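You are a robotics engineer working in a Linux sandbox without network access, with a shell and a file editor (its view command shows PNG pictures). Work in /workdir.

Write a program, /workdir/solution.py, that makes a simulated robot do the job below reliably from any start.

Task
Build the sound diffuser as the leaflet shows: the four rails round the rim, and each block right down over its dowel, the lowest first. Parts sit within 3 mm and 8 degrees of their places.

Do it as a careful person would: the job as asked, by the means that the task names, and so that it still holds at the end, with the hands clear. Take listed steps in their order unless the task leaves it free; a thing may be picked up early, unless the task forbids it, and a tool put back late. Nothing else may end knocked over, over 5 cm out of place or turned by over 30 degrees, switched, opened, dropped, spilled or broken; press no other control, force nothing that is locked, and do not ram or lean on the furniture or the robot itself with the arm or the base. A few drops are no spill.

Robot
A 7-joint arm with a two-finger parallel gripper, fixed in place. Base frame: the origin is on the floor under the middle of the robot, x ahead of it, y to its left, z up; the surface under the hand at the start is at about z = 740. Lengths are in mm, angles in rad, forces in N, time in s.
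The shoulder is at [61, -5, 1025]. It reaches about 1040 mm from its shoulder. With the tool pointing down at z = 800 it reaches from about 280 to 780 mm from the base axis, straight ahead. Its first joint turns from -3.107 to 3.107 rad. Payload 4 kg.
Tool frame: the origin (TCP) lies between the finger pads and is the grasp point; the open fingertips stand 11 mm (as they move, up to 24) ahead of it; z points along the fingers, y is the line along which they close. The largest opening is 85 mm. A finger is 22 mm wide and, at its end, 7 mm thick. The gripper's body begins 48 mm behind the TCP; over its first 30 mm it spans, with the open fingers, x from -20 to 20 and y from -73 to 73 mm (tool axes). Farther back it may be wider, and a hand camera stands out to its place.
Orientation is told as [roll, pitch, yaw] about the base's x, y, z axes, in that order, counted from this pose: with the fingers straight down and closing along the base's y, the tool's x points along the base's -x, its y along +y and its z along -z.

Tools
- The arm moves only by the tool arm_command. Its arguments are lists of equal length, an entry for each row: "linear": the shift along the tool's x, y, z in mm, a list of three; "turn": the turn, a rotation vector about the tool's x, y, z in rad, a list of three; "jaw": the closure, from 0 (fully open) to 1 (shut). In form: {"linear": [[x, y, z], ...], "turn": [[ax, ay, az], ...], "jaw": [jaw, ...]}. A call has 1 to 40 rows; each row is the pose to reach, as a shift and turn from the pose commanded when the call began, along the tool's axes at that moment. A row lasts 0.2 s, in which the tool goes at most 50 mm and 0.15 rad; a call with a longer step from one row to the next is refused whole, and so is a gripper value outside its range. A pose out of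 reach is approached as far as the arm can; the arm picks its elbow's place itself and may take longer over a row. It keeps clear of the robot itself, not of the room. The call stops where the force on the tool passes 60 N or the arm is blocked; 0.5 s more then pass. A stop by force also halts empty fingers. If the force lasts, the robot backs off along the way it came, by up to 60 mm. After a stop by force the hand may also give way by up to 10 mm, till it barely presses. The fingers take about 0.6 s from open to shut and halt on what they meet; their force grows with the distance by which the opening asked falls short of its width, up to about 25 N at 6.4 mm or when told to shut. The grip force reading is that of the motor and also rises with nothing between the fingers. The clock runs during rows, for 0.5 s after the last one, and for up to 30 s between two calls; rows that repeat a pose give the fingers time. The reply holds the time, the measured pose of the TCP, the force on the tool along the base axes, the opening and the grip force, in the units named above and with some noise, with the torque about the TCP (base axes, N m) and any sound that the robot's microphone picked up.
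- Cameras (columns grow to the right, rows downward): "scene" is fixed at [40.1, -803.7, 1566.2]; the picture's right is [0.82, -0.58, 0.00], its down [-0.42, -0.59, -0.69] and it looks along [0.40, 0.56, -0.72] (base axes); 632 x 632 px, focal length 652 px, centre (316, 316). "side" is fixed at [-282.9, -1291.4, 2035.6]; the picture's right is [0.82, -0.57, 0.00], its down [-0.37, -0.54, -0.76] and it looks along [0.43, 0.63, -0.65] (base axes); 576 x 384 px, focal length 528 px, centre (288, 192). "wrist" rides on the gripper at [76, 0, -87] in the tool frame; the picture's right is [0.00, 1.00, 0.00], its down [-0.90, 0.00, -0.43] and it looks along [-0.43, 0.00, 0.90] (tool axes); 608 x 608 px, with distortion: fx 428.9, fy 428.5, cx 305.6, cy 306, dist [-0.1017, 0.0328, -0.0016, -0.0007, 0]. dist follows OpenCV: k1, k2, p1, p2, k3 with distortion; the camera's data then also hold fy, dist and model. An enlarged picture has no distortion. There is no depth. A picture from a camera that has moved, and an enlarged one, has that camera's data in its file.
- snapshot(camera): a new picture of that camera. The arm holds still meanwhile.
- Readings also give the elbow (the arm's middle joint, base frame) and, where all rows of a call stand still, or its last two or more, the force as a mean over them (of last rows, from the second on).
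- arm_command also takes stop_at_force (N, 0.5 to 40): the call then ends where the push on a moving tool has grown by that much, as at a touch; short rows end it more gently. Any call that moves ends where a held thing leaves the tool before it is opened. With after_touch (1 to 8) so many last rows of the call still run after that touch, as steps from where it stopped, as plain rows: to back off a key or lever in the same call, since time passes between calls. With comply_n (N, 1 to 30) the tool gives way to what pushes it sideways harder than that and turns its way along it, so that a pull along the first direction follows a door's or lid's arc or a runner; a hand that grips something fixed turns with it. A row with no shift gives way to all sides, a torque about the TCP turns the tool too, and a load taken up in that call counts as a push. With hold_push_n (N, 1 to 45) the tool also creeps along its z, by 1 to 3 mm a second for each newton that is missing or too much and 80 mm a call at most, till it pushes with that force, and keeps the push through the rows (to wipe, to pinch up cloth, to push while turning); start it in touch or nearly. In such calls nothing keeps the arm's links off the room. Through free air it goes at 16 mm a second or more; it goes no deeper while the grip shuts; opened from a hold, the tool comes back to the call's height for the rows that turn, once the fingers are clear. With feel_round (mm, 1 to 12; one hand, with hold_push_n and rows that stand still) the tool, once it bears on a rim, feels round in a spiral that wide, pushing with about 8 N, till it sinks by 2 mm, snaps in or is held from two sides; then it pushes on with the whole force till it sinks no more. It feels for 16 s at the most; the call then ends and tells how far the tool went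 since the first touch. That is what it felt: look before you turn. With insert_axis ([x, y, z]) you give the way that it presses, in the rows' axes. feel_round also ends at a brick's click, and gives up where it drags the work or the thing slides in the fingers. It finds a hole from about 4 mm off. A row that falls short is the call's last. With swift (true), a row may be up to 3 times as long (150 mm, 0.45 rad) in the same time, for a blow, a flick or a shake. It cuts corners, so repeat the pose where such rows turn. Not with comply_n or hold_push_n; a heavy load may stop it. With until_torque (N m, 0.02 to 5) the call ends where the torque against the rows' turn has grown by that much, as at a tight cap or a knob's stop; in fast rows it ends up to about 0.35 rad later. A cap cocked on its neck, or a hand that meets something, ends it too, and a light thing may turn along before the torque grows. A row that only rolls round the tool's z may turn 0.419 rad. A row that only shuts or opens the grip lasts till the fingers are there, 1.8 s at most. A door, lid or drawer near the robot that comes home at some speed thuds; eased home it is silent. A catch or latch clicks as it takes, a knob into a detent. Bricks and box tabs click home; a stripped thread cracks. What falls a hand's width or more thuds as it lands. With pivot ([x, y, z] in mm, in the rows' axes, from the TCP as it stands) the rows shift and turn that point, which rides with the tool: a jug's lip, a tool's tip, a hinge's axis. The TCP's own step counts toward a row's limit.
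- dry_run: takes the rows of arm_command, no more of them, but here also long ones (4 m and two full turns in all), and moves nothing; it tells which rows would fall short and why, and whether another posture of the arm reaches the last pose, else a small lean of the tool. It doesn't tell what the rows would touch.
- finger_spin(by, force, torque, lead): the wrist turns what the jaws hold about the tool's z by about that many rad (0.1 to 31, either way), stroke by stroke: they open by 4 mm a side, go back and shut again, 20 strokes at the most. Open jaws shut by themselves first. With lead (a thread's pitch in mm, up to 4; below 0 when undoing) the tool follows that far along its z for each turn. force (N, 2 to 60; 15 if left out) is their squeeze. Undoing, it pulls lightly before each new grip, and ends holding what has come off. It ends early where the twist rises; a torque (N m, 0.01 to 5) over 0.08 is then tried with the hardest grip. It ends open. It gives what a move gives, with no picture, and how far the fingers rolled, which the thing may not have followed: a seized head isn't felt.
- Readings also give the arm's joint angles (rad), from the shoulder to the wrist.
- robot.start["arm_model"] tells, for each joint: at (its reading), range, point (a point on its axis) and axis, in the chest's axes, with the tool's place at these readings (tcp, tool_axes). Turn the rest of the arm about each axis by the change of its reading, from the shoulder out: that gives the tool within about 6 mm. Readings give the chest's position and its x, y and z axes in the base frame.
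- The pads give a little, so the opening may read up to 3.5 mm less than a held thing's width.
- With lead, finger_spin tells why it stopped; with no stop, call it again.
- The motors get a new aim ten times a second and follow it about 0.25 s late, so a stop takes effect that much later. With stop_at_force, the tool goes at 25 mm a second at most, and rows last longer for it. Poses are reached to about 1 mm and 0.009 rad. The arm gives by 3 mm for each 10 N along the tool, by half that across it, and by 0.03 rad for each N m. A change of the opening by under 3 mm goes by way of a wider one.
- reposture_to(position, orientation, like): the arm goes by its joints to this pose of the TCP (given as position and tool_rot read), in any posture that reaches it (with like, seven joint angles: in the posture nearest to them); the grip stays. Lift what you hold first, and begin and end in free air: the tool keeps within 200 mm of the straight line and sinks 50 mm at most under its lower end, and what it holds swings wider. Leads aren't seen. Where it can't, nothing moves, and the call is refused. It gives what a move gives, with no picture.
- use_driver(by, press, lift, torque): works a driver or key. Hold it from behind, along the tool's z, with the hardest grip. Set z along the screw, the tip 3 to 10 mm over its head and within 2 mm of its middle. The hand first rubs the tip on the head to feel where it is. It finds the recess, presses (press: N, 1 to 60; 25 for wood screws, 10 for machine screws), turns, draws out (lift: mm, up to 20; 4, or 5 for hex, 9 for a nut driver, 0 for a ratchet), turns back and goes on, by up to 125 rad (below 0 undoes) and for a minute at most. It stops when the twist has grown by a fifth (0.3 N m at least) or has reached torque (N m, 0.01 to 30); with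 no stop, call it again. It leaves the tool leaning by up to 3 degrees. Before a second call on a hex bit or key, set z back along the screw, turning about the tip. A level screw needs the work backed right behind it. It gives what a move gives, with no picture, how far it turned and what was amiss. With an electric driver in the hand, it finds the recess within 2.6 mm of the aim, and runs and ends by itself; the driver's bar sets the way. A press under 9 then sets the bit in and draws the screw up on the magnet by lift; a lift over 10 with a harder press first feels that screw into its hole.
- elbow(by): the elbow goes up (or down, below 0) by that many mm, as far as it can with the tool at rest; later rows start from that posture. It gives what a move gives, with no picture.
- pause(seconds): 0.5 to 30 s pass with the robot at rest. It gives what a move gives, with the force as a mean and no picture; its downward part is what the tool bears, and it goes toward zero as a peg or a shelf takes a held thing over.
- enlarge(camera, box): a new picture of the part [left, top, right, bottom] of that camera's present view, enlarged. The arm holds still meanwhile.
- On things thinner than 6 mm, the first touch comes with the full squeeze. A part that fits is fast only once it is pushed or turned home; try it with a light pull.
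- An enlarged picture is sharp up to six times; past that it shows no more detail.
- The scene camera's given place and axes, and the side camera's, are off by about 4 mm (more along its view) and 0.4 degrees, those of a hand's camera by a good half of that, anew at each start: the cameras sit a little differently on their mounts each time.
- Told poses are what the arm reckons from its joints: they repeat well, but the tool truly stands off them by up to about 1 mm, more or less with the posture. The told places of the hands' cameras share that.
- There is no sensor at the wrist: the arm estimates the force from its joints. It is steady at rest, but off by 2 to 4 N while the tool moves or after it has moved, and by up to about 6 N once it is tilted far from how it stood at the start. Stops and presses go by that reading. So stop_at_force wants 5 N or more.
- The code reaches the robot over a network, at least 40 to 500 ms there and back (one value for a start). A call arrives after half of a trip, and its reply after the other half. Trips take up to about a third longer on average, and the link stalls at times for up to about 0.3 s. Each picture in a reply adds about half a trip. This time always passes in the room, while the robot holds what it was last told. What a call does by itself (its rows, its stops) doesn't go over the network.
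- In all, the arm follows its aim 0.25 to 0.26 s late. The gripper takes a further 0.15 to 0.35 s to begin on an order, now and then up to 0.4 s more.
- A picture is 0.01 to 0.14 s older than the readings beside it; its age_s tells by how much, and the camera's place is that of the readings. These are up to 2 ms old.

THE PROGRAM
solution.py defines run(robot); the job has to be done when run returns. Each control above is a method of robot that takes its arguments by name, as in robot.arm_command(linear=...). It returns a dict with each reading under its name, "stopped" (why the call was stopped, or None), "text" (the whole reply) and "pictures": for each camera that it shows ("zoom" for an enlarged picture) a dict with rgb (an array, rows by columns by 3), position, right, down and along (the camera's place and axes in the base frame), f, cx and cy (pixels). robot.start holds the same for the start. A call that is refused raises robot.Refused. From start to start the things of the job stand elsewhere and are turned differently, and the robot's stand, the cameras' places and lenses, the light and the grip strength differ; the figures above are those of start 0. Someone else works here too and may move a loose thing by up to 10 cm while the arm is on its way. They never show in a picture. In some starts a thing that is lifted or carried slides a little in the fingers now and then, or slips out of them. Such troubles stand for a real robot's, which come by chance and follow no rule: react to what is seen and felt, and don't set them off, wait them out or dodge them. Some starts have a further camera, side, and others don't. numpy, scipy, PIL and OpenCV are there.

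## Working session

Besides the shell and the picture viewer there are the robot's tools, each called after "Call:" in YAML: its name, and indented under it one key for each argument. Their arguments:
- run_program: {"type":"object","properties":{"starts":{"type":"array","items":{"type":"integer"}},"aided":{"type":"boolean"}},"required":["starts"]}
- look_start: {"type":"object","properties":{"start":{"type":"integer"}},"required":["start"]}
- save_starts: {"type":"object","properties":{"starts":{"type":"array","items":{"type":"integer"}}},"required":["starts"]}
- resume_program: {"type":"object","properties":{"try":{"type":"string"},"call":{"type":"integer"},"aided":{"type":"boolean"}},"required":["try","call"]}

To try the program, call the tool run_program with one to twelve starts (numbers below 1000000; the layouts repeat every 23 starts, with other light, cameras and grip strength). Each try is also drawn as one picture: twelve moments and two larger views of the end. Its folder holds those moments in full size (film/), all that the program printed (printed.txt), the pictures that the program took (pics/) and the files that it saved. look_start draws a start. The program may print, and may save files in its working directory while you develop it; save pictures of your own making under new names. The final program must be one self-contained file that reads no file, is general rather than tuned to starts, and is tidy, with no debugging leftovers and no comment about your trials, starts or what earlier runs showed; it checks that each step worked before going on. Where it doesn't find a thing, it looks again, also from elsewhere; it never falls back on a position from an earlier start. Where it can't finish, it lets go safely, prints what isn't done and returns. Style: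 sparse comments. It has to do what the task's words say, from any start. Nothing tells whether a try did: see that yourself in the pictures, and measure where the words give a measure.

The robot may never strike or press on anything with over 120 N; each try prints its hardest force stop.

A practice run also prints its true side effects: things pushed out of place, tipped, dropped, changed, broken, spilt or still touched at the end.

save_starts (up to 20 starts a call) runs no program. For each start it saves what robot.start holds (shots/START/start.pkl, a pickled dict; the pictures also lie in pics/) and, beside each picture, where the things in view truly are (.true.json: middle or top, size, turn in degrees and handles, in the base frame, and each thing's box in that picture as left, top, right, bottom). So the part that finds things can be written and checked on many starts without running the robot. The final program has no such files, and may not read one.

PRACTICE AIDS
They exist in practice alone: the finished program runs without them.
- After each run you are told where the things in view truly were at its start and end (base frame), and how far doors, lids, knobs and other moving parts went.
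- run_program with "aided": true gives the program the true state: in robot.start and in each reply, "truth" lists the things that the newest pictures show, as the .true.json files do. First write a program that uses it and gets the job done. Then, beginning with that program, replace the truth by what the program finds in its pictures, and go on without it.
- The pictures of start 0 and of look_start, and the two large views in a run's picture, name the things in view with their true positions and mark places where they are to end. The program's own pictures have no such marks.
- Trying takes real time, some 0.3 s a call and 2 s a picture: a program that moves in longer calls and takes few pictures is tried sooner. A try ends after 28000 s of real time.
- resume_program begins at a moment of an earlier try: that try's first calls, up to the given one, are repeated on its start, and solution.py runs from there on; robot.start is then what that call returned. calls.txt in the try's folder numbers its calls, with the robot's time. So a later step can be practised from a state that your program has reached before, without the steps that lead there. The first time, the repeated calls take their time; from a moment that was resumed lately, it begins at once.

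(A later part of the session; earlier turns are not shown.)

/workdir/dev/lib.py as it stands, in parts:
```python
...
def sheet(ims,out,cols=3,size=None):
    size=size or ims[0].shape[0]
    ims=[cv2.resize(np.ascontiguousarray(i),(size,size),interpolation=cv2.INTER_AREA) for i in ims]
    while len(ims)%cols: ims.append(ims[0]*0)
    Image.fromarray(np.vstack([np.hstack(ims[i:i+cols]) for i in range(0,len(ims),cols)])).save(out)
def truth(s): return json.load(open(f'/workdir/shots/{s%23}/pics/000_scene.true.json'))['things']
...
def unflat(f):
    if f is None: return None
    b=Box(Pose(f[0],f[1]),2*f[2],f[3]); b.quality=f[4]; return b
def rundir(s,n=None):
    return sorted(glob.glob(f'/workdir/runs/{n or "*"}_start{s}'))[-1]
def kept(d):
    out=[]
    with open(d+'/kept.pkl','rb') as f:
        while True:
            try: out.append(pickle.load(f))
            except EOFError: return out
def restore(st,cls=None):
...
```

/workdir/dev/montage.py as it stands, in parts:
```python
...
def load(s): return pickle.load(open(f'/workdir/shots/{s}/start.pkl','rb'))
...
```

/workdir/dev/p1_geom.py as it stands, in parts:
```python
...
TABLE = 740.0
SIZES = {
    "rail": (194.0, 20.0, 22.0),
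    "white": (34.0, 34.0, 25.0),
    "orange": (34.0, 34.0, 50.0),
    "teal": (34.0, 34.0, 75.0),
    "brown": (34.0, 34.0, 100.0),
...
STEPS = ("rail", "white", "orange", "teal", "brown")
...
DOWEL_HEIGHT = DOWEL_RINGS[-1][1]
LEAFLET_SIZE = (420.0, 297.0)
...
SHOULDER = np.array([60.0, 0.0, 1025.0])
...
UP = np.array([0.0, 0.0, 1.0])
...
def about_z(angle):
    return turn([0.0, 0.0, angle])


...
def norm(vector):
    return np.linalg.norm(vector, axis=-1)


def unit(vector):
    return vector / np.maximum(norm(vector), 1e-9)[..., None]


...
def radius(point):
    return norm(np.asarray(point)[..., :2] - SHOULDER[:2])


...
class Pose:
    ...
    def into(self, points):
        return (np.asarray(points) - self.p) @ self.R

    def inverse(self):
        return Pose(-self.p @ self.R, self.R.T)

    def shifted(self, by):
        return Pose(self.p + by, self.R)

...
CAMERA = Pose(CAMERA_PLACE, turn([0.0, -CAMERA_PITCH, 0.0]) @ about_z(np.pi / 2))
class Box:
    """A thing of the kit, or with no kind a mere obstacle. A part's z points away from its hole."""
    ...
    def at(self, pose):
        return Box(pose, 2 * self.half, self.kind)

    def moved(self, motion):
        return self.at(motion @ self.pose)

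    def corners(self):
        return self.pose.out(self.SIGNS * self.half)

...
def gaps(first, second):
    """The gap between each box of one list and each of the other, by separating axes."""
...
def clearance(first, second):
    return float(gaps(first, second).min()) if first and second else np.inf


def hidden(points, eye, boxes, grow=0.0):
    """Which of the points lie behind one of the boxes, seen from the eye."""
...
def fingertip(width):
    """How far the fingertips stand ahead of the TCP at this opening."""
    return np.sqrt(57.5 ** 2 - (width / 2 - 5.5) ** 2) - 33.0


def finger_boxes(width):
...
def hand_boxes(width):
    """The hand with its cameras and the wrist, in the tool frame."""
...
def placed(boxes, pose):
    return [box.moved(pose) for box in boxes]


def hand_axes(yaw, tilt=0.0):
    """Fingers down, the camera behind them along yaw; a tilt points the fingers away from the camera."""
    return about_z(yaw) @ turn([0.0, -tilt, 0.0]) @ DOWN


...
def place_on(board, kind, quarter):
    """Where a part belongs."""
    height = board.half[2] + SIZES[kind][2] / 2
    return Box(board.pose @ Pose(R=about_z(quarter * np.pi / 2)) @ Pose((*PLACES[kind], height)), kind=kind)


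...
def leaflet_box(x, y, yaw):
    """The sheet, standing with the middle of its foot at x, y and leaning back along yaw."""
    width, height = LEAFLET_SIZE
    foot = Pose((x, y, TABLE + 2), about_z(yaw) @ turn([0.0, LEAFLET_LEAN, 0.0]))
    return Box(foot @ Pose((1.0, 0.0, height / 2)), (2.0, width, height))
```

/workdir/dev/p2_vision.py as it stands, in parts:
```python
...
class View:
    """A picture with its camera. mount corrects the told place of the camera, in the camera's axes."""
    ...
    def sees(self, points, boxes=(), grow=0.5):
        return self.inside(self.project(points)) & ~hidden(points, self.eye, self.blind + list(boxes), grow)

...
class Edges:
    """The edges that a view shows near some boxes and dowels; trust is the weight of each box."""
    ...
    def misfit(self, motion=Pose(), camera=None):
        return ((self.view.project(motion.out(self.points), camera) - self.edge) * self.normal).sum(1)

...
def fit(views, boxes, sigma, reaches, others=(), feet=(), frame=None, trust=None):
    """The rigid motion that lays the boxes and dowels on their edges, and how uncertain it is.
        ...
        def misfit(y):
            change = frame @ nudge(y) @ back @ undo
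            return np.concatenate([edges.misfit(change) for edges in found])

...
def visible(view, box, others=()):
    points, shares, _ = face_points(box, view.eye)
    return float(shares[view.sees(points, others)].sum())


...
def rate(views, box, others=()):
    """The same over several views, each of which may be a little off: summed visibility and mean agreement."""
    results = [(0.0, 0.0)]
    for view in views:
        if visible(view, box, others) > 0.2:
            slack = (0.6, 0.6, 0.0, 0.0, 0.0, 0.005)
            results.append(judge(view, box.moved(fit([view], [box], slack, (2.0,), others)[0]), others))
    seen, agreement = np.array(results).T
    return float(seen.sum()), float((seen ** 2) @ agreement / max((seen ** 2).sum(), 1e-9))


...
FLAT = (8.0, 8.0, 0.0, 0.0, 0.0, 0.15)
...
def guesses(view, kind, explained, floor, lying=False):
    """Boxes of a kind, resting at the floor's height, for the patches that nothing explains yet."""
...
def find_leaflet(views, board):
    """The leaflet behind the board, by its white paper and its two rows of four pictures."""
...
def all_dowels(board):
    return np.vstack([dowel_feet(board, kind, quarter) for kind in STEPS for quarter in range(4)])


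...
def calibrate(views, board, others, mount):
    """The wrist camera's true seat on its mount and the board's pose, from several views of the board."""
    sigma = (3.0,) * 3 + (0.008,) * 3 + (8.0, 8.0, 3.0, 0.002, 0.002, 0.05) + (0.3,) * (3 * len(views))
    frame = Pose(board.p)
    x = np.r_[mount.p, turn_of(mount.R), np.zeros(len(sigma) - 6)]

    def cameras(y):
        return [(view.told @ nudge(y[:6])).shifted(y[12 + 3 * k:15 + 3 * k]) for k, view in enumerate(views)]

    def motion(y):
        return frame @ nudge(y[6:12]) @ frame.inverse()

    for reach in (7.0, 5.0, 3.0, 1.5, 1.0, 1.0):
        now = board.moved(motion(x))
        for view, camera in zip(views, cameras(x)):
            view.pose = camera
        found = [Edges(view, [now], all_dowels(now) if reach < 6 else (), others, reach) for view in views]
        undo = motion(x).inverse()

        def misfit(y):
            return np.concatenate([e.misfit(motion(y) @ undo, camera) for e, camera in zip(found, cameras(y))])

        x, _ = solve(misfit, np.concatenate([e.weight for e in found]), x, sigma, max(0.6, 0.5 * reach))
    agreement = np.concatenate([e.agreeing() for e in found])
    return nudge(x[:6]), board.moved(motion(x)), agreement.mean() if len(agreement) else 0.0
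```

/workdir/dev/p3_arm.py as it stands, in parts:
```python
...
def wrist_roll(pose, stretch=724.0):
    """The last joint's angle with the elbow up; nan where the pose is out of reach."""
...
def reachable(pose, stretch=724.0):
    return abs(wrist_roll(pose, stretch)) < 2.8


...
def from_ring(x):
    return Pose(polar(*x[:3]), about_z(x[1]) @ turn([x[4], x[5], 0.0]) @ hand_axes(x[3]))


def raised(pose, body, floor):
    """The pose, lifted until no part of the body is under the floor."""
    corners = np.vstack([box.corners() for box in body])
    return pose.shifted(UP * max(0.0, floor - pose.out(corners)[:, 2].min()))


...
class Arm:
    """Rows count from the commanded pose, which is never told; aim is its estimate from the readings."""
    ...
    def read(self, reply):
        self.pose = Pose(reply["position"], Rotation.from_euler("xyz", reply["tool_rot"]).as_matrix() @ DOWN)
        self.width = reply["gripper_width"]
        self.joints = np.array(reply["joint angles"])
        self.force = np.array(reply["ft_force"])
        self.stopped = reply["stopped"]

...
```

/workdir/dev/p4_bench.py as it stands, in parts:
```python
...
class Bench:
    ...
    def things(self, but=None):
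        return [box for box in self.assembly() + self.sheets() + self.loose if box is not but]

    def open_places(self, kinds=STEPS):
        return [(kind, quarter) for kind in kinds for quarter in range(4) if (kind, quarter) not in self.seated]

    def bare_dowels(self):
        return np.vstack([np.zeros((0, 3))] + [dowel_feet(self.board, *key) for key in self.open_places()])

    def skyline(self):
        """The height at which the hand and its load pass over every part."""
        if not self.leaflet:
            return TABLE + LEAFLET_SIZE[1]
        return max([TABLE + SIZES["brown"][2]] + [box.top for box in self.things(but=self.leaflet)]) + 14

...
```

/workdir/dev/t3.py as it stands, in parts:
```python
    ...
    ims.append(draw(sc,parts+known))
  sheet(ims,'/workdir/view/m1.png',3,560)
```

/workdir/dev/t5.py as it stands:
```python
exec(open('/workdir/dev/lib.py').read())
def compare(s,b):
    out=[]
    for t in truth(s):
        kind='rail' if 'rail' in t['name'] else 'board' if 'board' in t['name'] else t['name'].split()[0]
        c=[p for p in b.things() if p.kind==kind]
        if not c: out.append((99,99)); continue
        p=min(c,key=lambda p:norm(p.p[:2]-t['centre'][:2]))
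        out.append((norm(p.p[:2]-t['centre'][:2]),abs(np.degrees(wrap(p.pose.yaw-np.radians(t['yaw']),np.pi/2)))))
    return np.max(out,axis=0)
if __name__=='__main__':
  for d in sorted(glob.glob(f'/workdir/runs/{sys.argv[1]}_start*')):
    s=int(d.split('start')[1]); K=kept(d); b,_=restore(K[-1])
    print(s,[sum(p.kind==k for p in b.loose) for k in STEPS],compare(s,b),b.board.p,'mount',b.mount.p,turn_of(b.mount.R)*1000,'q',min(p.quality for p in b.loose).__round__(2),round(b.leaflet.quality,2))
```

```bash
cd /workdir; cat > dev/t6.py <<'E'
exec(open('/workdir/dev/t5.py').read().split("if __name__")[0])
for s in (12,36):
    K=kept(rundir(s,'008')); b,_=restore(K[-1])
    V=[restore(k)[1] for k in K[:-1]]
    for v in V: v.pose=v.told@b.mount
    for t in truth(s)[1:]:
        kind='rail' if 'rail' in t['name'] else t['name'].split()[0]
        p=min([p for p in b.loose if p.kind==kind],key=lambda p:norm(p.p[:2]-t['centre'][:2]))
        oth=b.things(but=p)
        per=[(i,(p.moved(fit([v],[p],FLAT,(4,2,1),oth)[0]).p-t['centre'])[:2].round(1).tolist()) for i,v in enumerate(V) if visible(v,p,oth)>.8]
        print(kind,t['centre'],(p.p-t['centre'])[:2],round(p.quality,2),per)
    print('board per view')
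    for i,v in enumerate(V):
        if v.sees(all_dowels(b.board)).sum()>10:
            m,sp=fit([v],[b.board],(3,3,3,.002,.002,.03),(4,2,1,1),b.loose,all_dowels(b.board)); bb=b.board.moved(m)
            e=Edges(v,[bb],all_dowels(bb),b.loose,1.5); r=e.misfit()
            print(i,bb.p-b.board.p,sp[:3],'res by type',[(np.median(r[e.type==k]).round(2),np.median(abs(r[e.type==k])).round(2)) for k in (0,1,2) if (e.type==k).any()])
E
python3 dev/t6.py
```

```text
rail [544.0, -758.0, 751.0] [-1.46 -3.39] 0.89 [(3, [-2.6, -5.0]), (5, [-0.9, -3.6]), (6, [-2.0, -2.3])]
rail [601.0, -656.0, 751.0] [-0.19 -3.7 ] 0.86 [(5, [0.1, -3.7]), (6, [-0.7, -2.4])]
rail [551.0, 98.0, 751.0] [ 1.66 -1.46] 0.91 [(0, [1.6, -1.2]), (1, [1.7, -1.9])]
rail [681.0, 176.0, 751.0] [ 2.76 -2.53] 0.71 [(0, [2.5, -2.2]), (1, [2.8, -2.6])]
white [452.0, -461.0, 752.0] [-0.96 -0.64] 0.8 [(3, [-1.0, -2.5]), (4, [-2.1, -3.2]), (6, [-0.0, -0.7]), (9, [-1.1, -0.0]), (10, [-1.2, -0.8]), (12, [-1.1, -0.7]), (14, [-0.9, -0.4])]
white [389.0, -489.0, 752.0] [-1.19 -2.05] 0.79 [(2, [-0.8, -2.5]), (3, [-0.8, -2.5]), (4, [-1.6, -3.1]), (6, [0.4, -0.5]), (10, [-0.9, -0.9])]
white [404.0, -277.0, 752.0] [ 0.82 -0.53] 0.79 [(2, [0.7, -1.3]), (3, [0.6, -2.1]), (10, [1.1, -0.3]), (11, [0.7, -0.4]), (12, [0.5, -0.9])]
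white [421.0, -559.0, 752.0] [-0.46 -1.55] 0.79 [(3, [-1.1, -2.5]), (4, [-2.1, -2.8]), (5, [0.1, -2.1]), (6, [-0.3, -0.4]), (10, [-1.2, -1.0])]
orange [435.0, -124.0, 765.0] [ 1.65 -0.92] 0.79 [(1, [0.9, -0.7]), (2, [1.6, -1.3]), (12, [1.6, -0.8])]
orange [540.0, -478.0, 765.0] [-0.64 -1.64] 0.89 [(2, [-0.6, -3.4]), (3, [-0.5, -3.0]), (6, [0.2, -1.5]), (10, [-0.7, -1.6]), (14, [-0.7, -1.2])]
orange [484.0, -46.0, 765.0] [ 1.2  -1.48] 0.74 [(0, [0.1, -0.0]), (1, [1.0, -1.1]), (2, [1.5, -1.6]), (12, [1.2, -1.4])]
orange [401.0, -26.0, 765.0] [ 1.58 -0.68] 0.7 [(0, [1.1, 0.0]), (1, [1.8, -0.7]), (12, [1.8, -1.2])]
teal [533.0, -536.0, 777.0] [-0.61 -2.64] 0.71 [(2, [-1.2, -3.8]), (3, [-1.0, -3.5]), (5, [0.6, -3.0]), (6, [-0.2, -1.6])]
teal [566.0, -90.0, 777.0] [ 1.32 -2.27] 0.84 [(0, [0.1, -1.3]), (1, [0.9, -1.8]), (2, [1.4, -3.1]), (12, [1.9, -2.4])]
teal [535.0, -593.0, 777.0] [-1.09 -2.37] 0.74 [(3, [-0.9, -3.1]), (5, [-0.1, -2.9])]
board per view
1 [-0.33 -1.38  0.14] [0.12 0.29 0.37] res by type [(np.float64(-0.37), np.float64(0.37)), (np.float64(0.64), np.float64(0.69)), (np.float64(0.13), np.float64(0.18))]
2 [ 0.35 -1.58  0.32] [0.11 0.13 0.3 ] res by type [(np.float64(-0.63), np.float64(0.63)), (np.float64(0.28), np.float64(0.35)), (np.float64(0.13), np.float64(0.18))]
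3 [ 0.89 -1.94 -1.1 ] [0.13 0.05 0.23] res by type [(np.float64(0.87), np.float64(0.87)), (np.float64(0.32), np.float64(0.32)), (np.float64(0.14), np.float64(0.22))]
7 [ 0.2   0.46 -0.48] [0.05 0.16 0.33] res by type [(np.float64(0.05), np.float64(0.58)), (np.float64(0.04), np.float64(0.2)), (np.float64(0.14), np.float64(0.2))]
9 [-0.08  0.39 -0.32] [0.03 0.03 0.08] res by type [(np.float64(0.49), np.float64(0.54)), (np.float64(0.1), np.float64(0.22))]
10 [-0.08 -0.12 -0.41] [0.04 0.04 0.11] res by type [(np.float64(0.32), np.float64(0.34)), (np.float64(0.15), np.float64(0.25))]
11 [-0.05  0.1   0.05] [0.03 0.03 0.07] res by type [(np.float64(0.42), np.float64(0.42)), (np.float64(-0.05), np.float64(0.27))]
12 [-0.2  -0.32  0.16] [0.04 0.04 0.11] res by type [(np.float64(0.45), np.float64(0.47)), (np.float64(0.05), np.float64(0.25))]
13 [0.25 0.07 0.68] [0.03 0.03 0.08] res by type [(np.float64(0.56), np.float64(0.56)), (np.float64(0.05), np.float64(0.25))]
14 [ 0.16 -0.17 -0.22] [0.04 0.03 0.11] res by type [(np.float64(0.43), np.float64(0.43)), (np.float64(0.15), np.float64(0.27))]
rail [611.0, -666.0, 751.0] [ 1.54 -2.37] 0.86 [(5, [2.1, -2.3]), (6, [0.5, -2.0])]
rail [526.0, -608.0, 751.0] [-0.16 -1.06] 0.85 [(5, [2.1, -0.9])]
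rail [647.0, 147.0, 751.0] [ 0.68 -0.45] 0.71 [(0, [0.4, -0.7]), (1, [0.7, 0.1])]
rail [699.0, 274.0, 751.0] [1.54 0.95] 0.71 [(0, [1.8, 0.6]), (1, [1.5, 1.0])]
white [380.0, -382.0, 752.0] [ 0.12 -0.5 ] 0.9 [(2, [0.7, -0.7]), (3, [1.1, -0.9]), (4, [0.9, -1.4]), (10, [-0.1, -0.7]), (12, [-0.1, -0.2])]
white [451.0, -409.0, 752.0] [ 0.19 -0.59] 0.88 [(2, [0.5, -1.0]), (3, [1.0, -1.0]), (4, [0.7, -1.4]), (6, [0.5, 0.1]), (10, [-0.3, -1.1]), (11, [-0.4, -1.1]), (14, [0.3, -0.4])]
white [459.0, -47.0, 752.0] [1.12 0.91] 0.79 [(0, [0.4, 0.4]), (1, [0.8, 0.5]), (2, [1.8, 0.4]), (12, [0.8, 1.4]), (14, [1.5, 1.0])]
white [431.0, -531.0, 752.0] [ 0.07 -1.02] 0.88 [(3, [0.5, -2.0]), (4, [0.3, -2.2]), (5, [1.1, -0.9]), (6, [-0.1, -0.5]), (10, [-0.7, -2.2])]
orange [384.0, 14.0, 765.0] [0.63 0.29] 0.74 [(0, [0.5, -0.2]), (1, [0.7, 0.2]), (12, [0.6, 1.4])]
orange [527.0, -382.0, 765.0] [ 0.86 -1.09] 0.94 [(2, [1.3, -1.3]), (3, [1.5, -1.1]), (6, [0.9, -0.1]), (9, [0.9, -1.6]), (10, [0.4, -1.2]), (14, [1.0, -0.7])]
orange [468.0, 21.0, 765.0] [1.16 0.82] 0.71 [(0, [0.7, 0.5]), (1, [0.9, 0.9]), (12, [1.2, 2.2])]
orange [538.0, 22.0, 765.0] [0.72 0.49] 0.87 [(0, [0.0, 0.1]), (1, [0.4, 0.5]), (2, [1.3, 0.4])]
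teal [536.0, -467.0, 777.0] [ 0.95 -1.92] 0.86 [(2, [1.0, -2.4]), (3, [1.5, -2.0]), (6, [1.1, -0.9]), (10, [0.8, -2.4])]
teal [541.0, -46.0, 777.0] [1.03 0.24] 0.91 [(0, [0.4, -0.8]), (1, [0.7, -0.1]), (2, [1.7, -0.2]), (13, [1.1, 0.9]), (14, [1.4, 0.5])]
teal [554.0, -555.0, 777.0] [ 0.38 -1.34] 0.91 [(3, [1.0, -2.3]), (5, [1.8, -1.2]), (6, [0.2, -1.2])]
board per view
1 [-0.42 -0.03 -0.4 ] [0.07 0.18 0.27] res by type [(np.float64(-0.26), np.float64(0.26)), (np.float64(0.34), np.float64(0.35)), (np.float64(0.14), np.float64(0.16))]
2 [ 0.31 -0.23  0.01] [0.06 0.07 0.21] res by type [(np.float64(0.14), np.float64(0.19)), (np.float64(0.2), np.float64(0.21))]
3 [ 0.43 -0.65 -0.02] [0.11 0.04 0.25] res by type [(np.float64(0.33), np.float64(0.33)), (np.float64(0.13), np.float64(0.13))]
9 [-0.07 -0.06 -0.12] [0.03 0.03 0.07] res by type [(np.float64(0.3), np.float64(0.3)), (np.float64(0.13), np.float64(0.21))]
10 [-0.06 -0.06 -0.12] [0.03 0.04 0.1 ] res by type [(np.float64(0.32), np.float64(0.33)), (np.float64(0.11), np.float64(0.19))]
11 [ 0.21 -0.02  0.26] [0.03 0.02 0.07] res by type [(np.float64(0.41), np.float64(0.41)), (np.float64(0.03), np.float64(0.15))]
12 [-0.03  0.12  0.12] [0.03 0.03 0.1 ] res by type [(np.float64(0.22), np.float64(0.22)), (np.float64(0.08), np.float64(0.18))]
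13 [-0.14 -0.02 -0.06] [0.03 0.03 0.08] res by type [(np.float64(0.53), np.float64(0.53)), (np.float64(0.08), np.float64(0.16))]
14 [ 0.08  0.03 -0.04] [0.04 0.03 0.1 ] res by type [(np.float64(0.36), np.float64(0.38)), (np.float64(0.16), np.float64(0.19))]
```

```bash
cd /workdir/dev; sed -i 's/(8.0, 8.0, 3.0, 0.002, 0.002, 0.05) + (0.3,)/(8.0, 8.0, 0.4, 0.003, 0.003, 0.05) + (0.4,)/; s/slack = (0.6, 0.6, 0.0, 0.0, 0.0, 0.005)/slack = (1.2, 1.2, 0.0, 0.0, 0.0, 0.008)/; s/slack, (2.0,), others/slack, (2.5,), others/' p2_vision.py
cat > mklay.py <<'E'
exec(open('/workdir/dev/lib.py').read())
out={}; ims=[]
for s in range(23):
    T=truth(s); boxes=[]
    for t in T:
        kind='rail' if 'rail' in t['name'] else 'board' if 'board' in t['name'] else t['name'].split()[0]
        boxes.append(Box(Pose([*t['centre'][:2],TABLE+SIZES[kind][2]/2],about_z(np.radians(t['yaw']))),kind=kind))
    V=[]
    for ss in (s,s+23):
        if ss>39: continue
        st=pickle.load(open(f'/workdir/shots/{ss}/start.pkl','rb'))
        for cam in ('scene','wrist'):
            v=View(st['pictures'][cam],width=85 if cam=='wrist' else None)
            try:
                m,_=fit([v],boxes,(6,6,6,.008,.008,.008),(10,6,3,2),frame=v.pose,feet=all_dowels(boxes[0]))
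                v.pose=m.inverse()@v.pose
            except Exception as e: print(e)
            V.append(v)
    leaf=find_leaflet(V,boxes[0]); known=boxes+[leaf]
    G=[b for kind in ('brown','teal') for v in V for b in guesses(v,kind,known,TABLE)]
    new=[]
    for b in sorted(G,key=lambda b:-b.quality):
        if clearance([b],known+new)>3 and sum(x.kind==b.kind for x in boxes+new)<4 and b.quality>.25: new.append(b)
    print(s,[sum(p.kind==k for p in boxes+new) for k in STEPS],round(leaf.quality,2),np.round([b.quality for b in new],2))
    out[s]=[(b.pose.p,b.pose.R,b.half,b.kind,b.quality) for b in [leaf]+boxes+new]
pickle.dump(out,open('/workdir/dev/layouts.pkl','wb'))
E
python3 mklay.py
cat >> lib.py <<'E'
COL=dict(rail=(200,160,80),white=(255,255,255),orange=(255,120,0),teal=(0,160,160),brown=(120,50,20),board=(40,40,40))
def plan_view(boxes,extra=(),size=420,circles=(724,)):
    k=size/1400; im=np.full((size,size,3),150,np.uint8)
    f=lambda P: np.int32(np.c_[(500-P[:,1])*k,(1150-P[:,0])*k]*4)
    for r in circles: cv2.circle(im,tuple(int(x) for x in f(SHOULDER[None])[0]//4),int(r*k),(100,100,255),1)
    for b in boxes: cv2.fillConvexPoly(im,cv2.convexHull(f(b.corners())),COL.get(b.kind,(220,220,200)),cv2.LINE_AA,2)
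    for b in extra: cv2.polylines(im,[cv2.convexHull(f(b.corners()))],True,(255,0,0),1,cv2.LINE_AA,2)
    return im
def layout(s,cls=None):
    L=[unflat(x) for x in pickle.load(open('/workdir/dev/layouts.pkl','rb'))[s]]
    cls=cls or globals().get('Job',Bench)
    b=cls.__new__(cls); b.arm=Arm.__new__(Arm); b.arm.width=85; b.arm.pose=b.arm.aim=from_ring([450,0,1000,3,0,0])
    b.leaflet,b.board,b.loose,b.seated,b.held=L[0],L[1],L[2:],{},None
    return b
E
python3 - <<'E'
exec(open('/workdir/dev/lib.py').read())
ims=[]
for s in range(23):
    im=plan_view(layout(s).things()); cv2.putText(im,str(s),(5,25),0,.8,(0,0,0),2); ims.append(im)
sheet(ims,'/workdir/view/m1.png',6,330)
E
```

```text
0 [4, 4, 4, 4, 4] 0.78 [0.85 0.79 0.78 0.77 0.73]
1 [4, 4, 4, 4, 4] 0.78 [0.77 0.76 0.76 0.41 0.39]
2 [4, 4, 4, 4, 4] 0.72 [0.84 0.77 0.77 0.72 0.67]
3 [4, 4, 4, 4, 4] 0.73 [0.87 0.73 0.68 0.68 0.66]
4 [4, 4, 4, 4, 4] 0.63 [0.75 0.74 0.67 0.41 0.39]
5 [4, 4, 4, 4, 3] 0.63 [0.75 0.72 0.55 0.3 ]
6 [4, 4, 4, 4, 2] 0.74 [0.81 0.77 0.71]
7 [4, 4, 4, 4, 4] 0.76 [0.89 0.83 0.76 0.73 0.67]
8 [4, 4, 4, 4, 4] 0.77 [0.92 0.92 0.9  0.83 0.7 ]
9 [4, 4, 4, 4, 4] 0.79 [0.75 0.74 0.73 0.73 0.7 ]
10 [4, 4, 4, 4, 4] 0.81 [0.77 0.76 0.74 0.71 0.34]
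11 [4, 4, 4, 4, 4] 0.6 [0.86 0.82 0.79 0.75 0.58]
12 [4, 4, 4, 4, 4] 0.75 [0.9  0.86 0.78 0.78 0.75]
13 [4, 4, 4, 4, 4] 0.81 [0.84 0.76 0.76 0.71 0.67]
14 [4, 4, 4, 4, 4] 0.65 [0.89 0.82 0.76 0.73 0.53]
15 [4, 4, 4, 4, 4] 0.42 [0.83 0.64 0.63 0.58 0.56]
16 [4, 4, 4, 4, 4] 0.81 [0.94 0.87 0.83 0.78 0.7 ]
17 [4, 4, 4, 4, 4] 0.73 [0.79 0.72 0.68 0.67 0.32]
18 [4, 4, 4, 4, 3] 0.73 [0.68 0.67 0.62 0.6 ]
19 [4, 4, 4, 3, 4] 0.74 [0.66 0.66 0.65 0.62]
20 [4, 4, 4, 4, 4] 0.71 [0.77 0.77 0.71 0.4  0.39]
21 [4, 4, 4, 4, 4] 0.51 [0.83 0.79 0.76 0.76 0.39]
22 [4, 4, 4, 4, 4] 0.63 [0.94 0.82 0.75 0.7  0.7 ]
```

View /workdir/view/m1.png

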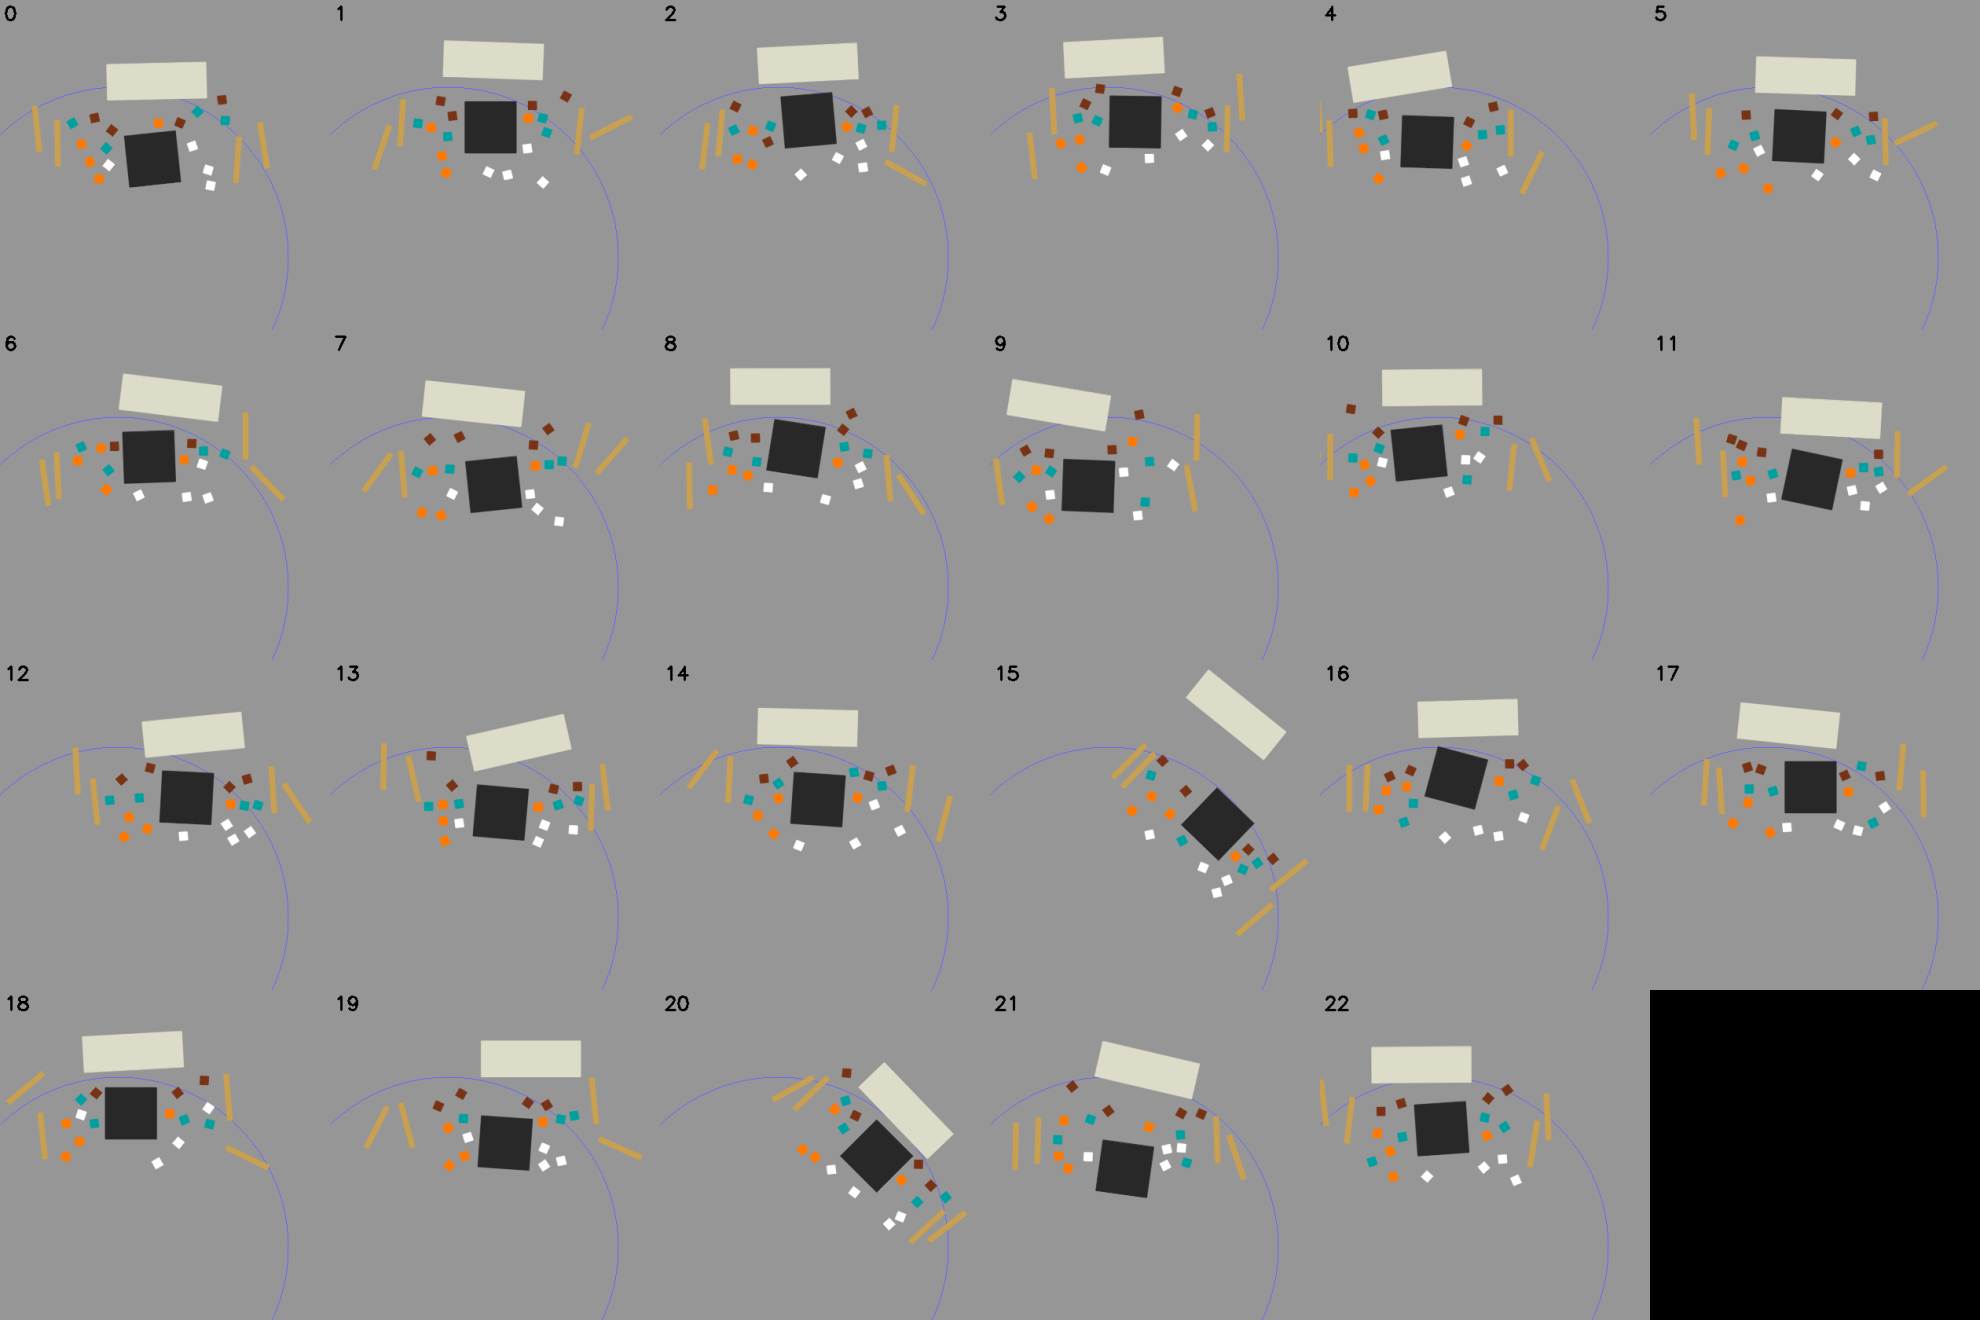

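```bash
cd /workdir/dev; cat > p5_plan.py <<'E'


# ---------------------------------------------------------------- planning

ROOM = 2.5  # the least gap between the hand and anything else
PAD = 9.0  # from a fingertip to where it bears


class Grasp:
    def __init__(self, part, pose, width, cost):
        self.part = part
        self.held = part.moved(pose.inverse())
        self.width, self.cost = width, cost
        self.opening = width + 14

    @property
    def pose(self):
        return self.part.pose @ self.held.pose.inverse()


def lowest(boxes):
    return min(box.bottom for box in boxes)


def crowding(room):
    return 0.5 * max(0.0, 9 - room)


def shows_an_end(held, width):
    """Whether the wrist camera sees an end of a long part in the hand."""
    long = held.half.argmax()
    upper = next(k for k in range(3) if k != long and abs(held.pose.R[1, k]) < 0.7)
    ends = np.zeros((2, 3))
    ends[:, long] = -held.half[long], held.half[long]
    ends[:, upper] = held.half[upper] * np.sign(held.pose.into(CAMERA.p)[upper])
    ends = held.pose.out(ends)
    local = CAMERA.into(ends)
    return ((np.abs(local[:, 1]) < 0.62 * local[:, 2]) & ~hidden(ends, CAMERA.p, finger_boxes(width))).any()


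def pinches(part, pitches):
    """Ways to take a part between the pads, the plainest first."""
    R, half = part.pose.R, part.half
    upward = np.abs(R[2]).argmax()
    level = [k for k in range(3) if k != upward]
    found = []
    for (across, along), side in itertools.product((level, level[::-1]), (-1, 1)):
        width = 2 * half[across]
        if width > 40:
            continue
        forward = unit(np.cross(R[:, across], UP)) * side
        forward = unit(forward - (forward @ R[:, upward]) * R[:, upward])
        top = R[:, upward] * np.sign(R[2, upward])
        shifts = [(0.0, 0.0)]
        if half[along] > 60:
            shifts = [(s, abs(s + 25) / 60 + abs(s) / 50) for s in (-80, -55, -25, 0, 25, 55, 80)]
        sinks = [(s, abs(s - 14) / 8) for s in (14, 10, 7, 4.5, 2)]
        if half[upward] > 60:
            sinks += [(s, 1 + s / 80) for s in (35, 70)]
        for pitch, (shift, off), (sink, shallow) in itertools.product(pitches, shifts, sinks):
            if 2 * half[upward] - sink - PAD * np.cos(pitch) - 11 * abs(np.sin(pitch)) < 6:
                continue
            axes = np.c_[forward, np.cross(top, forward), top] @ hand_axes(0.0, pitch)
            bearing_point = part.p + shift * forward + (half[upward] - sink) * top
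            pose = Pose(bearing_point - (fingertip(width) - PAD) * axes[:, 2], axes)
            found.append(Grasp(part, pose, width, off + shallow + (8 if pitch > 0 else 5) * abs(pitch)))
    return sorted(found, key=lambda grasp: grasp.cost)


def hand_room(pose, width, opening, obstacles):
    return clearance(placed(hand_boxes(opening) + finger_boxes(width), pose), obstacles)


def workable(pose, body, floor):
    """Whether the arm reaches the pose, and the one above it from which it travels."""
    return reachable(pose) and reachable(raised(pose, body, floor), 729.0)


def spins(box):
    """The poses in which a part fills the same place."""
    count = 2 if box.kind == "rail" else 4
    return [box.pose @ Pose(R=about_z(2 * np.pi * k / count)) for k in range(count)]


def way_in(place, seated):
    """Offsets by which a part passes its neighbours' tops and comes down on its dowel: sideways, and height."""
    near = [box for box in seated if clearance([place], [box]) < 4]
    levels = np.array([2 * box.half[2] for box in near])
    steps = np.arange(-2.4, 2.5, 0.3)
    offsets = np.array([(x, y, 0.0) for x in steps for y in steps]) @ place.pose.R.T
    way, height = [], np.inf
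    if near:
        gap = gaps([place.at(place.pose.shifted(offset)) for offset in offsets], near)
        for level in np.unique(levels)[::-1]:
            meeting = gap[:, levels == level].min(1)
            beside = gap[:, levels > level].min(1, initial=1.0)
            score = np.minimum(meeting, 2.4) + 2 * np.minimum(beside - 0.1, 0) - 0.15 * norm(offsets)
            offset = offsets[score.argmax()]
            way += [offset + UP * min(height, level + 3), offset + UP * (level - 1.5)]
            height = level - 1.5
    return way + [UP * (DOWEL_HEIGHT + 4), UP * -2.5]
E
cat > p6_job.py <<'E'


# ---------------------------------------------------------------- the job

PITCHES = (0.0, -0.12, 0.12, -0.25, 0.25, -0.38, -0.5, -0.62, -0.75, -0.88)
TOUCH = 7.0  # N


class Job(Bench):
    def obstacles(self, but=None):
        """The things, with the space that the leaflet leans over."""
        x, y, _ = self.leaflet.p
        away = about_z(self.leaflet.pose.yaw)
        stand = Box(Pose((x, y, TABLE + 60) + away @ (60, 0, 0), away), (120, LEAFLET_SIZE[0], 120))
        return self.things(but) + [stand]

    def seats(self, held, width, but=None):
        """Ways to bring a part held like this to a place: cost, quarter and the tool's pose."""
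        found = []
        body = hand_boxes(width) + [held]
        dowels = [Box(Pose(foot + UP * DOWEL_HEIGHT / 2, self.board.pose.R), (7, 7, DOWEL_HEIGHT))
                  for foot in self.bare_dowels()]
        for kind, quarter in self.open_places([held.kind]):
            for pose in spins(place_on(self.board, kind, quarter)):
                pose = pose @ held.pose.inverse()
                if workable(pose, body, self.skyline()) and reachable(pose.shifted(40 * UP), 720.0):
                    room = min(hand_room(pose, width, width + 6, self.obstacles(but)) - 1,
                               hand_room(pose, width, width + 6, dowels) + 1)
                    if room > ROOM - 1:
                        outward = unit(pose.p - self.board.p)[:2] @ pose.R[:2, 0]
                        found.append((crowding(room + 3) - 0.4 * outward - radius(pose.p) / 200
                                      + max(0.0, abs(wrist_roll(pose)) - 2.3), quarter, pose))
        return found

    def best_grasp(self, part, suits, pitches=PITCHES, obstacles=None):
        """The best way to take a part, of those that suit what is to be done with it."""
        obstacles = self.obstacles(but=part) if obstacles is None else obstacles
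        best = None
        for grasp in pinches(part, pitches):
            if best and grasp.cost >= best.cost:
                break
            pose, width = grasp.pose, grasp.width
            hand = hand_boxes(width + 9)
            if not workable(pose, hand + [grasp.held], self.skyline()) or lowest(placed(hand, pose)) < TABLE + 5 \
                    or clearance(hand, [grasp.held]) < 4:
                continue
            rooms = {margin: hand_room(pose, width, width + margin, obstacles) for margin in (16, 9)}
            margin = min(rooms, key=lambda m: crowding(rooms[m]) - m / 7)
            grasp.opening = width + margin
            grasp.cost += crowding(rooms[margin]) + (margin < 16) + max(0.0, abs(wrist_roll(pose)) - 2.3)
            if rooms[margin] > ROOM and not (best and grasp.cost >= best.cost) and suits(grasp):
                best = grasp
        return best

    def fits_a_place(self, grasp):
        held = grasp.held
        return (held.half.max() < 60 or shows_an_end(held, grasp.width)) and self.seats(held, grasp.width, grasp.part)
E
cat > t7.py <<'E'
exec(open('/workdir/dev/lib.py').read())
for s in range(23):
    b=layout(s); t=time.time(); notes=[]
    if s==15: b.leaflet=leaflet_box(650,-650,-.78)
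    for kind in STEPS:
        while any(p.kind==kind for p in b.loose):
            G=[(p,b.best_grasp(p,b.fits_a_place)) for p in b.loose if p.kind==kind]
            ok=[g for p,g in G if g]
            if ok:
                g=min(ok,key=lambda g:g.cost); p=g.part
                c,q,pose=min(b.seats(g.held,g.width,p),key=lambda x:x[0])
                tilt=np.degrees(np.arccos(-g.pose.R[2,2]))
                if tilt>1 or g.cost>3.5: notes.append(f'{kind[0]}{tilt:.0f}/{g.held.p[0]:.0f}/c{g.cost:.1f}')
            else:
                p=G[0][0]; q=b.open_places([kind])[0][1]
                g=b.best_grasp(p,lambda g:True); g2=b.best_grasp(p,lambda g:True,obstacles=[])
                notes.append(f'!!{kind} D{radius(p.p):.0f} '+('regrasp' if g else 'blocked' if g2 else 'far'))
            b.loose.remove(p); b.seated[kind,q]=place_on(b.board,kind,q)
    print(s,round(time.time()-t),*notes)
E
python3 t7.py
```

```text
0 7 !!rail D779 regrasp t7/-3/c0.6 t14/-6/c1.2 b29/-17/c2.5
1 7 r14/-23/c3.7 !!rail D884 regrasp o0/0/c5.0 t7/-3/c0.6 b14/-9/c1.2 b29/-17/c2.5
2 10 o14/-4/c3.6 t7/-3/c0.6 b7/-4/c0.6 b14/-9/c1.2
3 6 !!rail D882 regrasp o7/-2/c1.1 t7/-3/c0.6 t7/-3/c0.6 b7/-4/c0.6 b14/-9/c1.2 b14/-9/c1.2
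4 6 r29/-4/c4.4 w7/-1/c1.8 b7/-4/c0.6
5 5 r29/-4/c4.4 b22/-13/c1.9
6 7 r36/-5/c5.0 !!rail D772 far o22/-6/c2.4 t7/-3/c0.6 b7/-4/c0.6
7 6 r36/-5/c5.0 !!rail D828 regrasp t7/-3/c0.6 b7/-4/c0.6 b22/-13/c1.9
8 5 r7/-26/c2.3 b14/-9/c1.2 b29/-17/c2.5
9 5 r14/-26/c2.9 b14/-9/c1.2
10 7 o7/-2/c1.5 b7/-4/c0.6 b7/-4/c0.6 b14/-9/c1.2 b36/-21/c3.1
11 6 r29/-4/c4.4 r7/-79/c6.9 b14/-9/c1.2
12 9 !!rail D899 far !!rail D850 far o50/-14/c5.9 t7/-3/c0.6 t14/-6/c1.2 b14/-9/c1.2 b29/-17/c2.5
13 7 r14/-23/c3.7 !!rail D864 far o7/-2/c1.1 t14/-6/c1.2 b7/-4/c0.6 b29/-17/c2.5
14 5 r14/-23/c3.7 !!rail D820 regrasp t7/-3/c0.6 b7/-4/c0.6 b22/-13/c1.9
15 8 r14/-23/c4.0 o0/0/c5.1 b7/-4/c0.6 b14/-9/c1.2
16 6 !!rail D780 far t7/-3/c0.6 b22/-13/c1.9 b14/-9/c1.2
17 6 r29/44/c6.4 !!rail D842 regrasp t14/-8/c3.0 b22/-13/c1.9
18 7 r29/-4/c4.4 !!rail D781 far !!white D584 blocked b7/-4/c0.6 b22/-13/c1.9
19 8 r36/60/c7.9 !!rail D877 far t14/-6/c1.2 t22/-9/c1.9 b7/-4/c0.6 b14/-9/c1.2
20 5 t29/-11/c2.5 b7/-4/c0.6 b7/-4/c0.6 b22/-13/c1.9
21 7 r14/-52/c4.8 b7/-4/c0.6 b7/-4/c0.6
22 6 r14/-23/c3.8 w7/-1/c1.7 b14/-9/c1.2/workdir/dev/t7.py:12: RuntimeWarning: invalid value encountered in arccos
  tilt=np.degrees(np.arccos(-g.pose.R[2,2]))
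```

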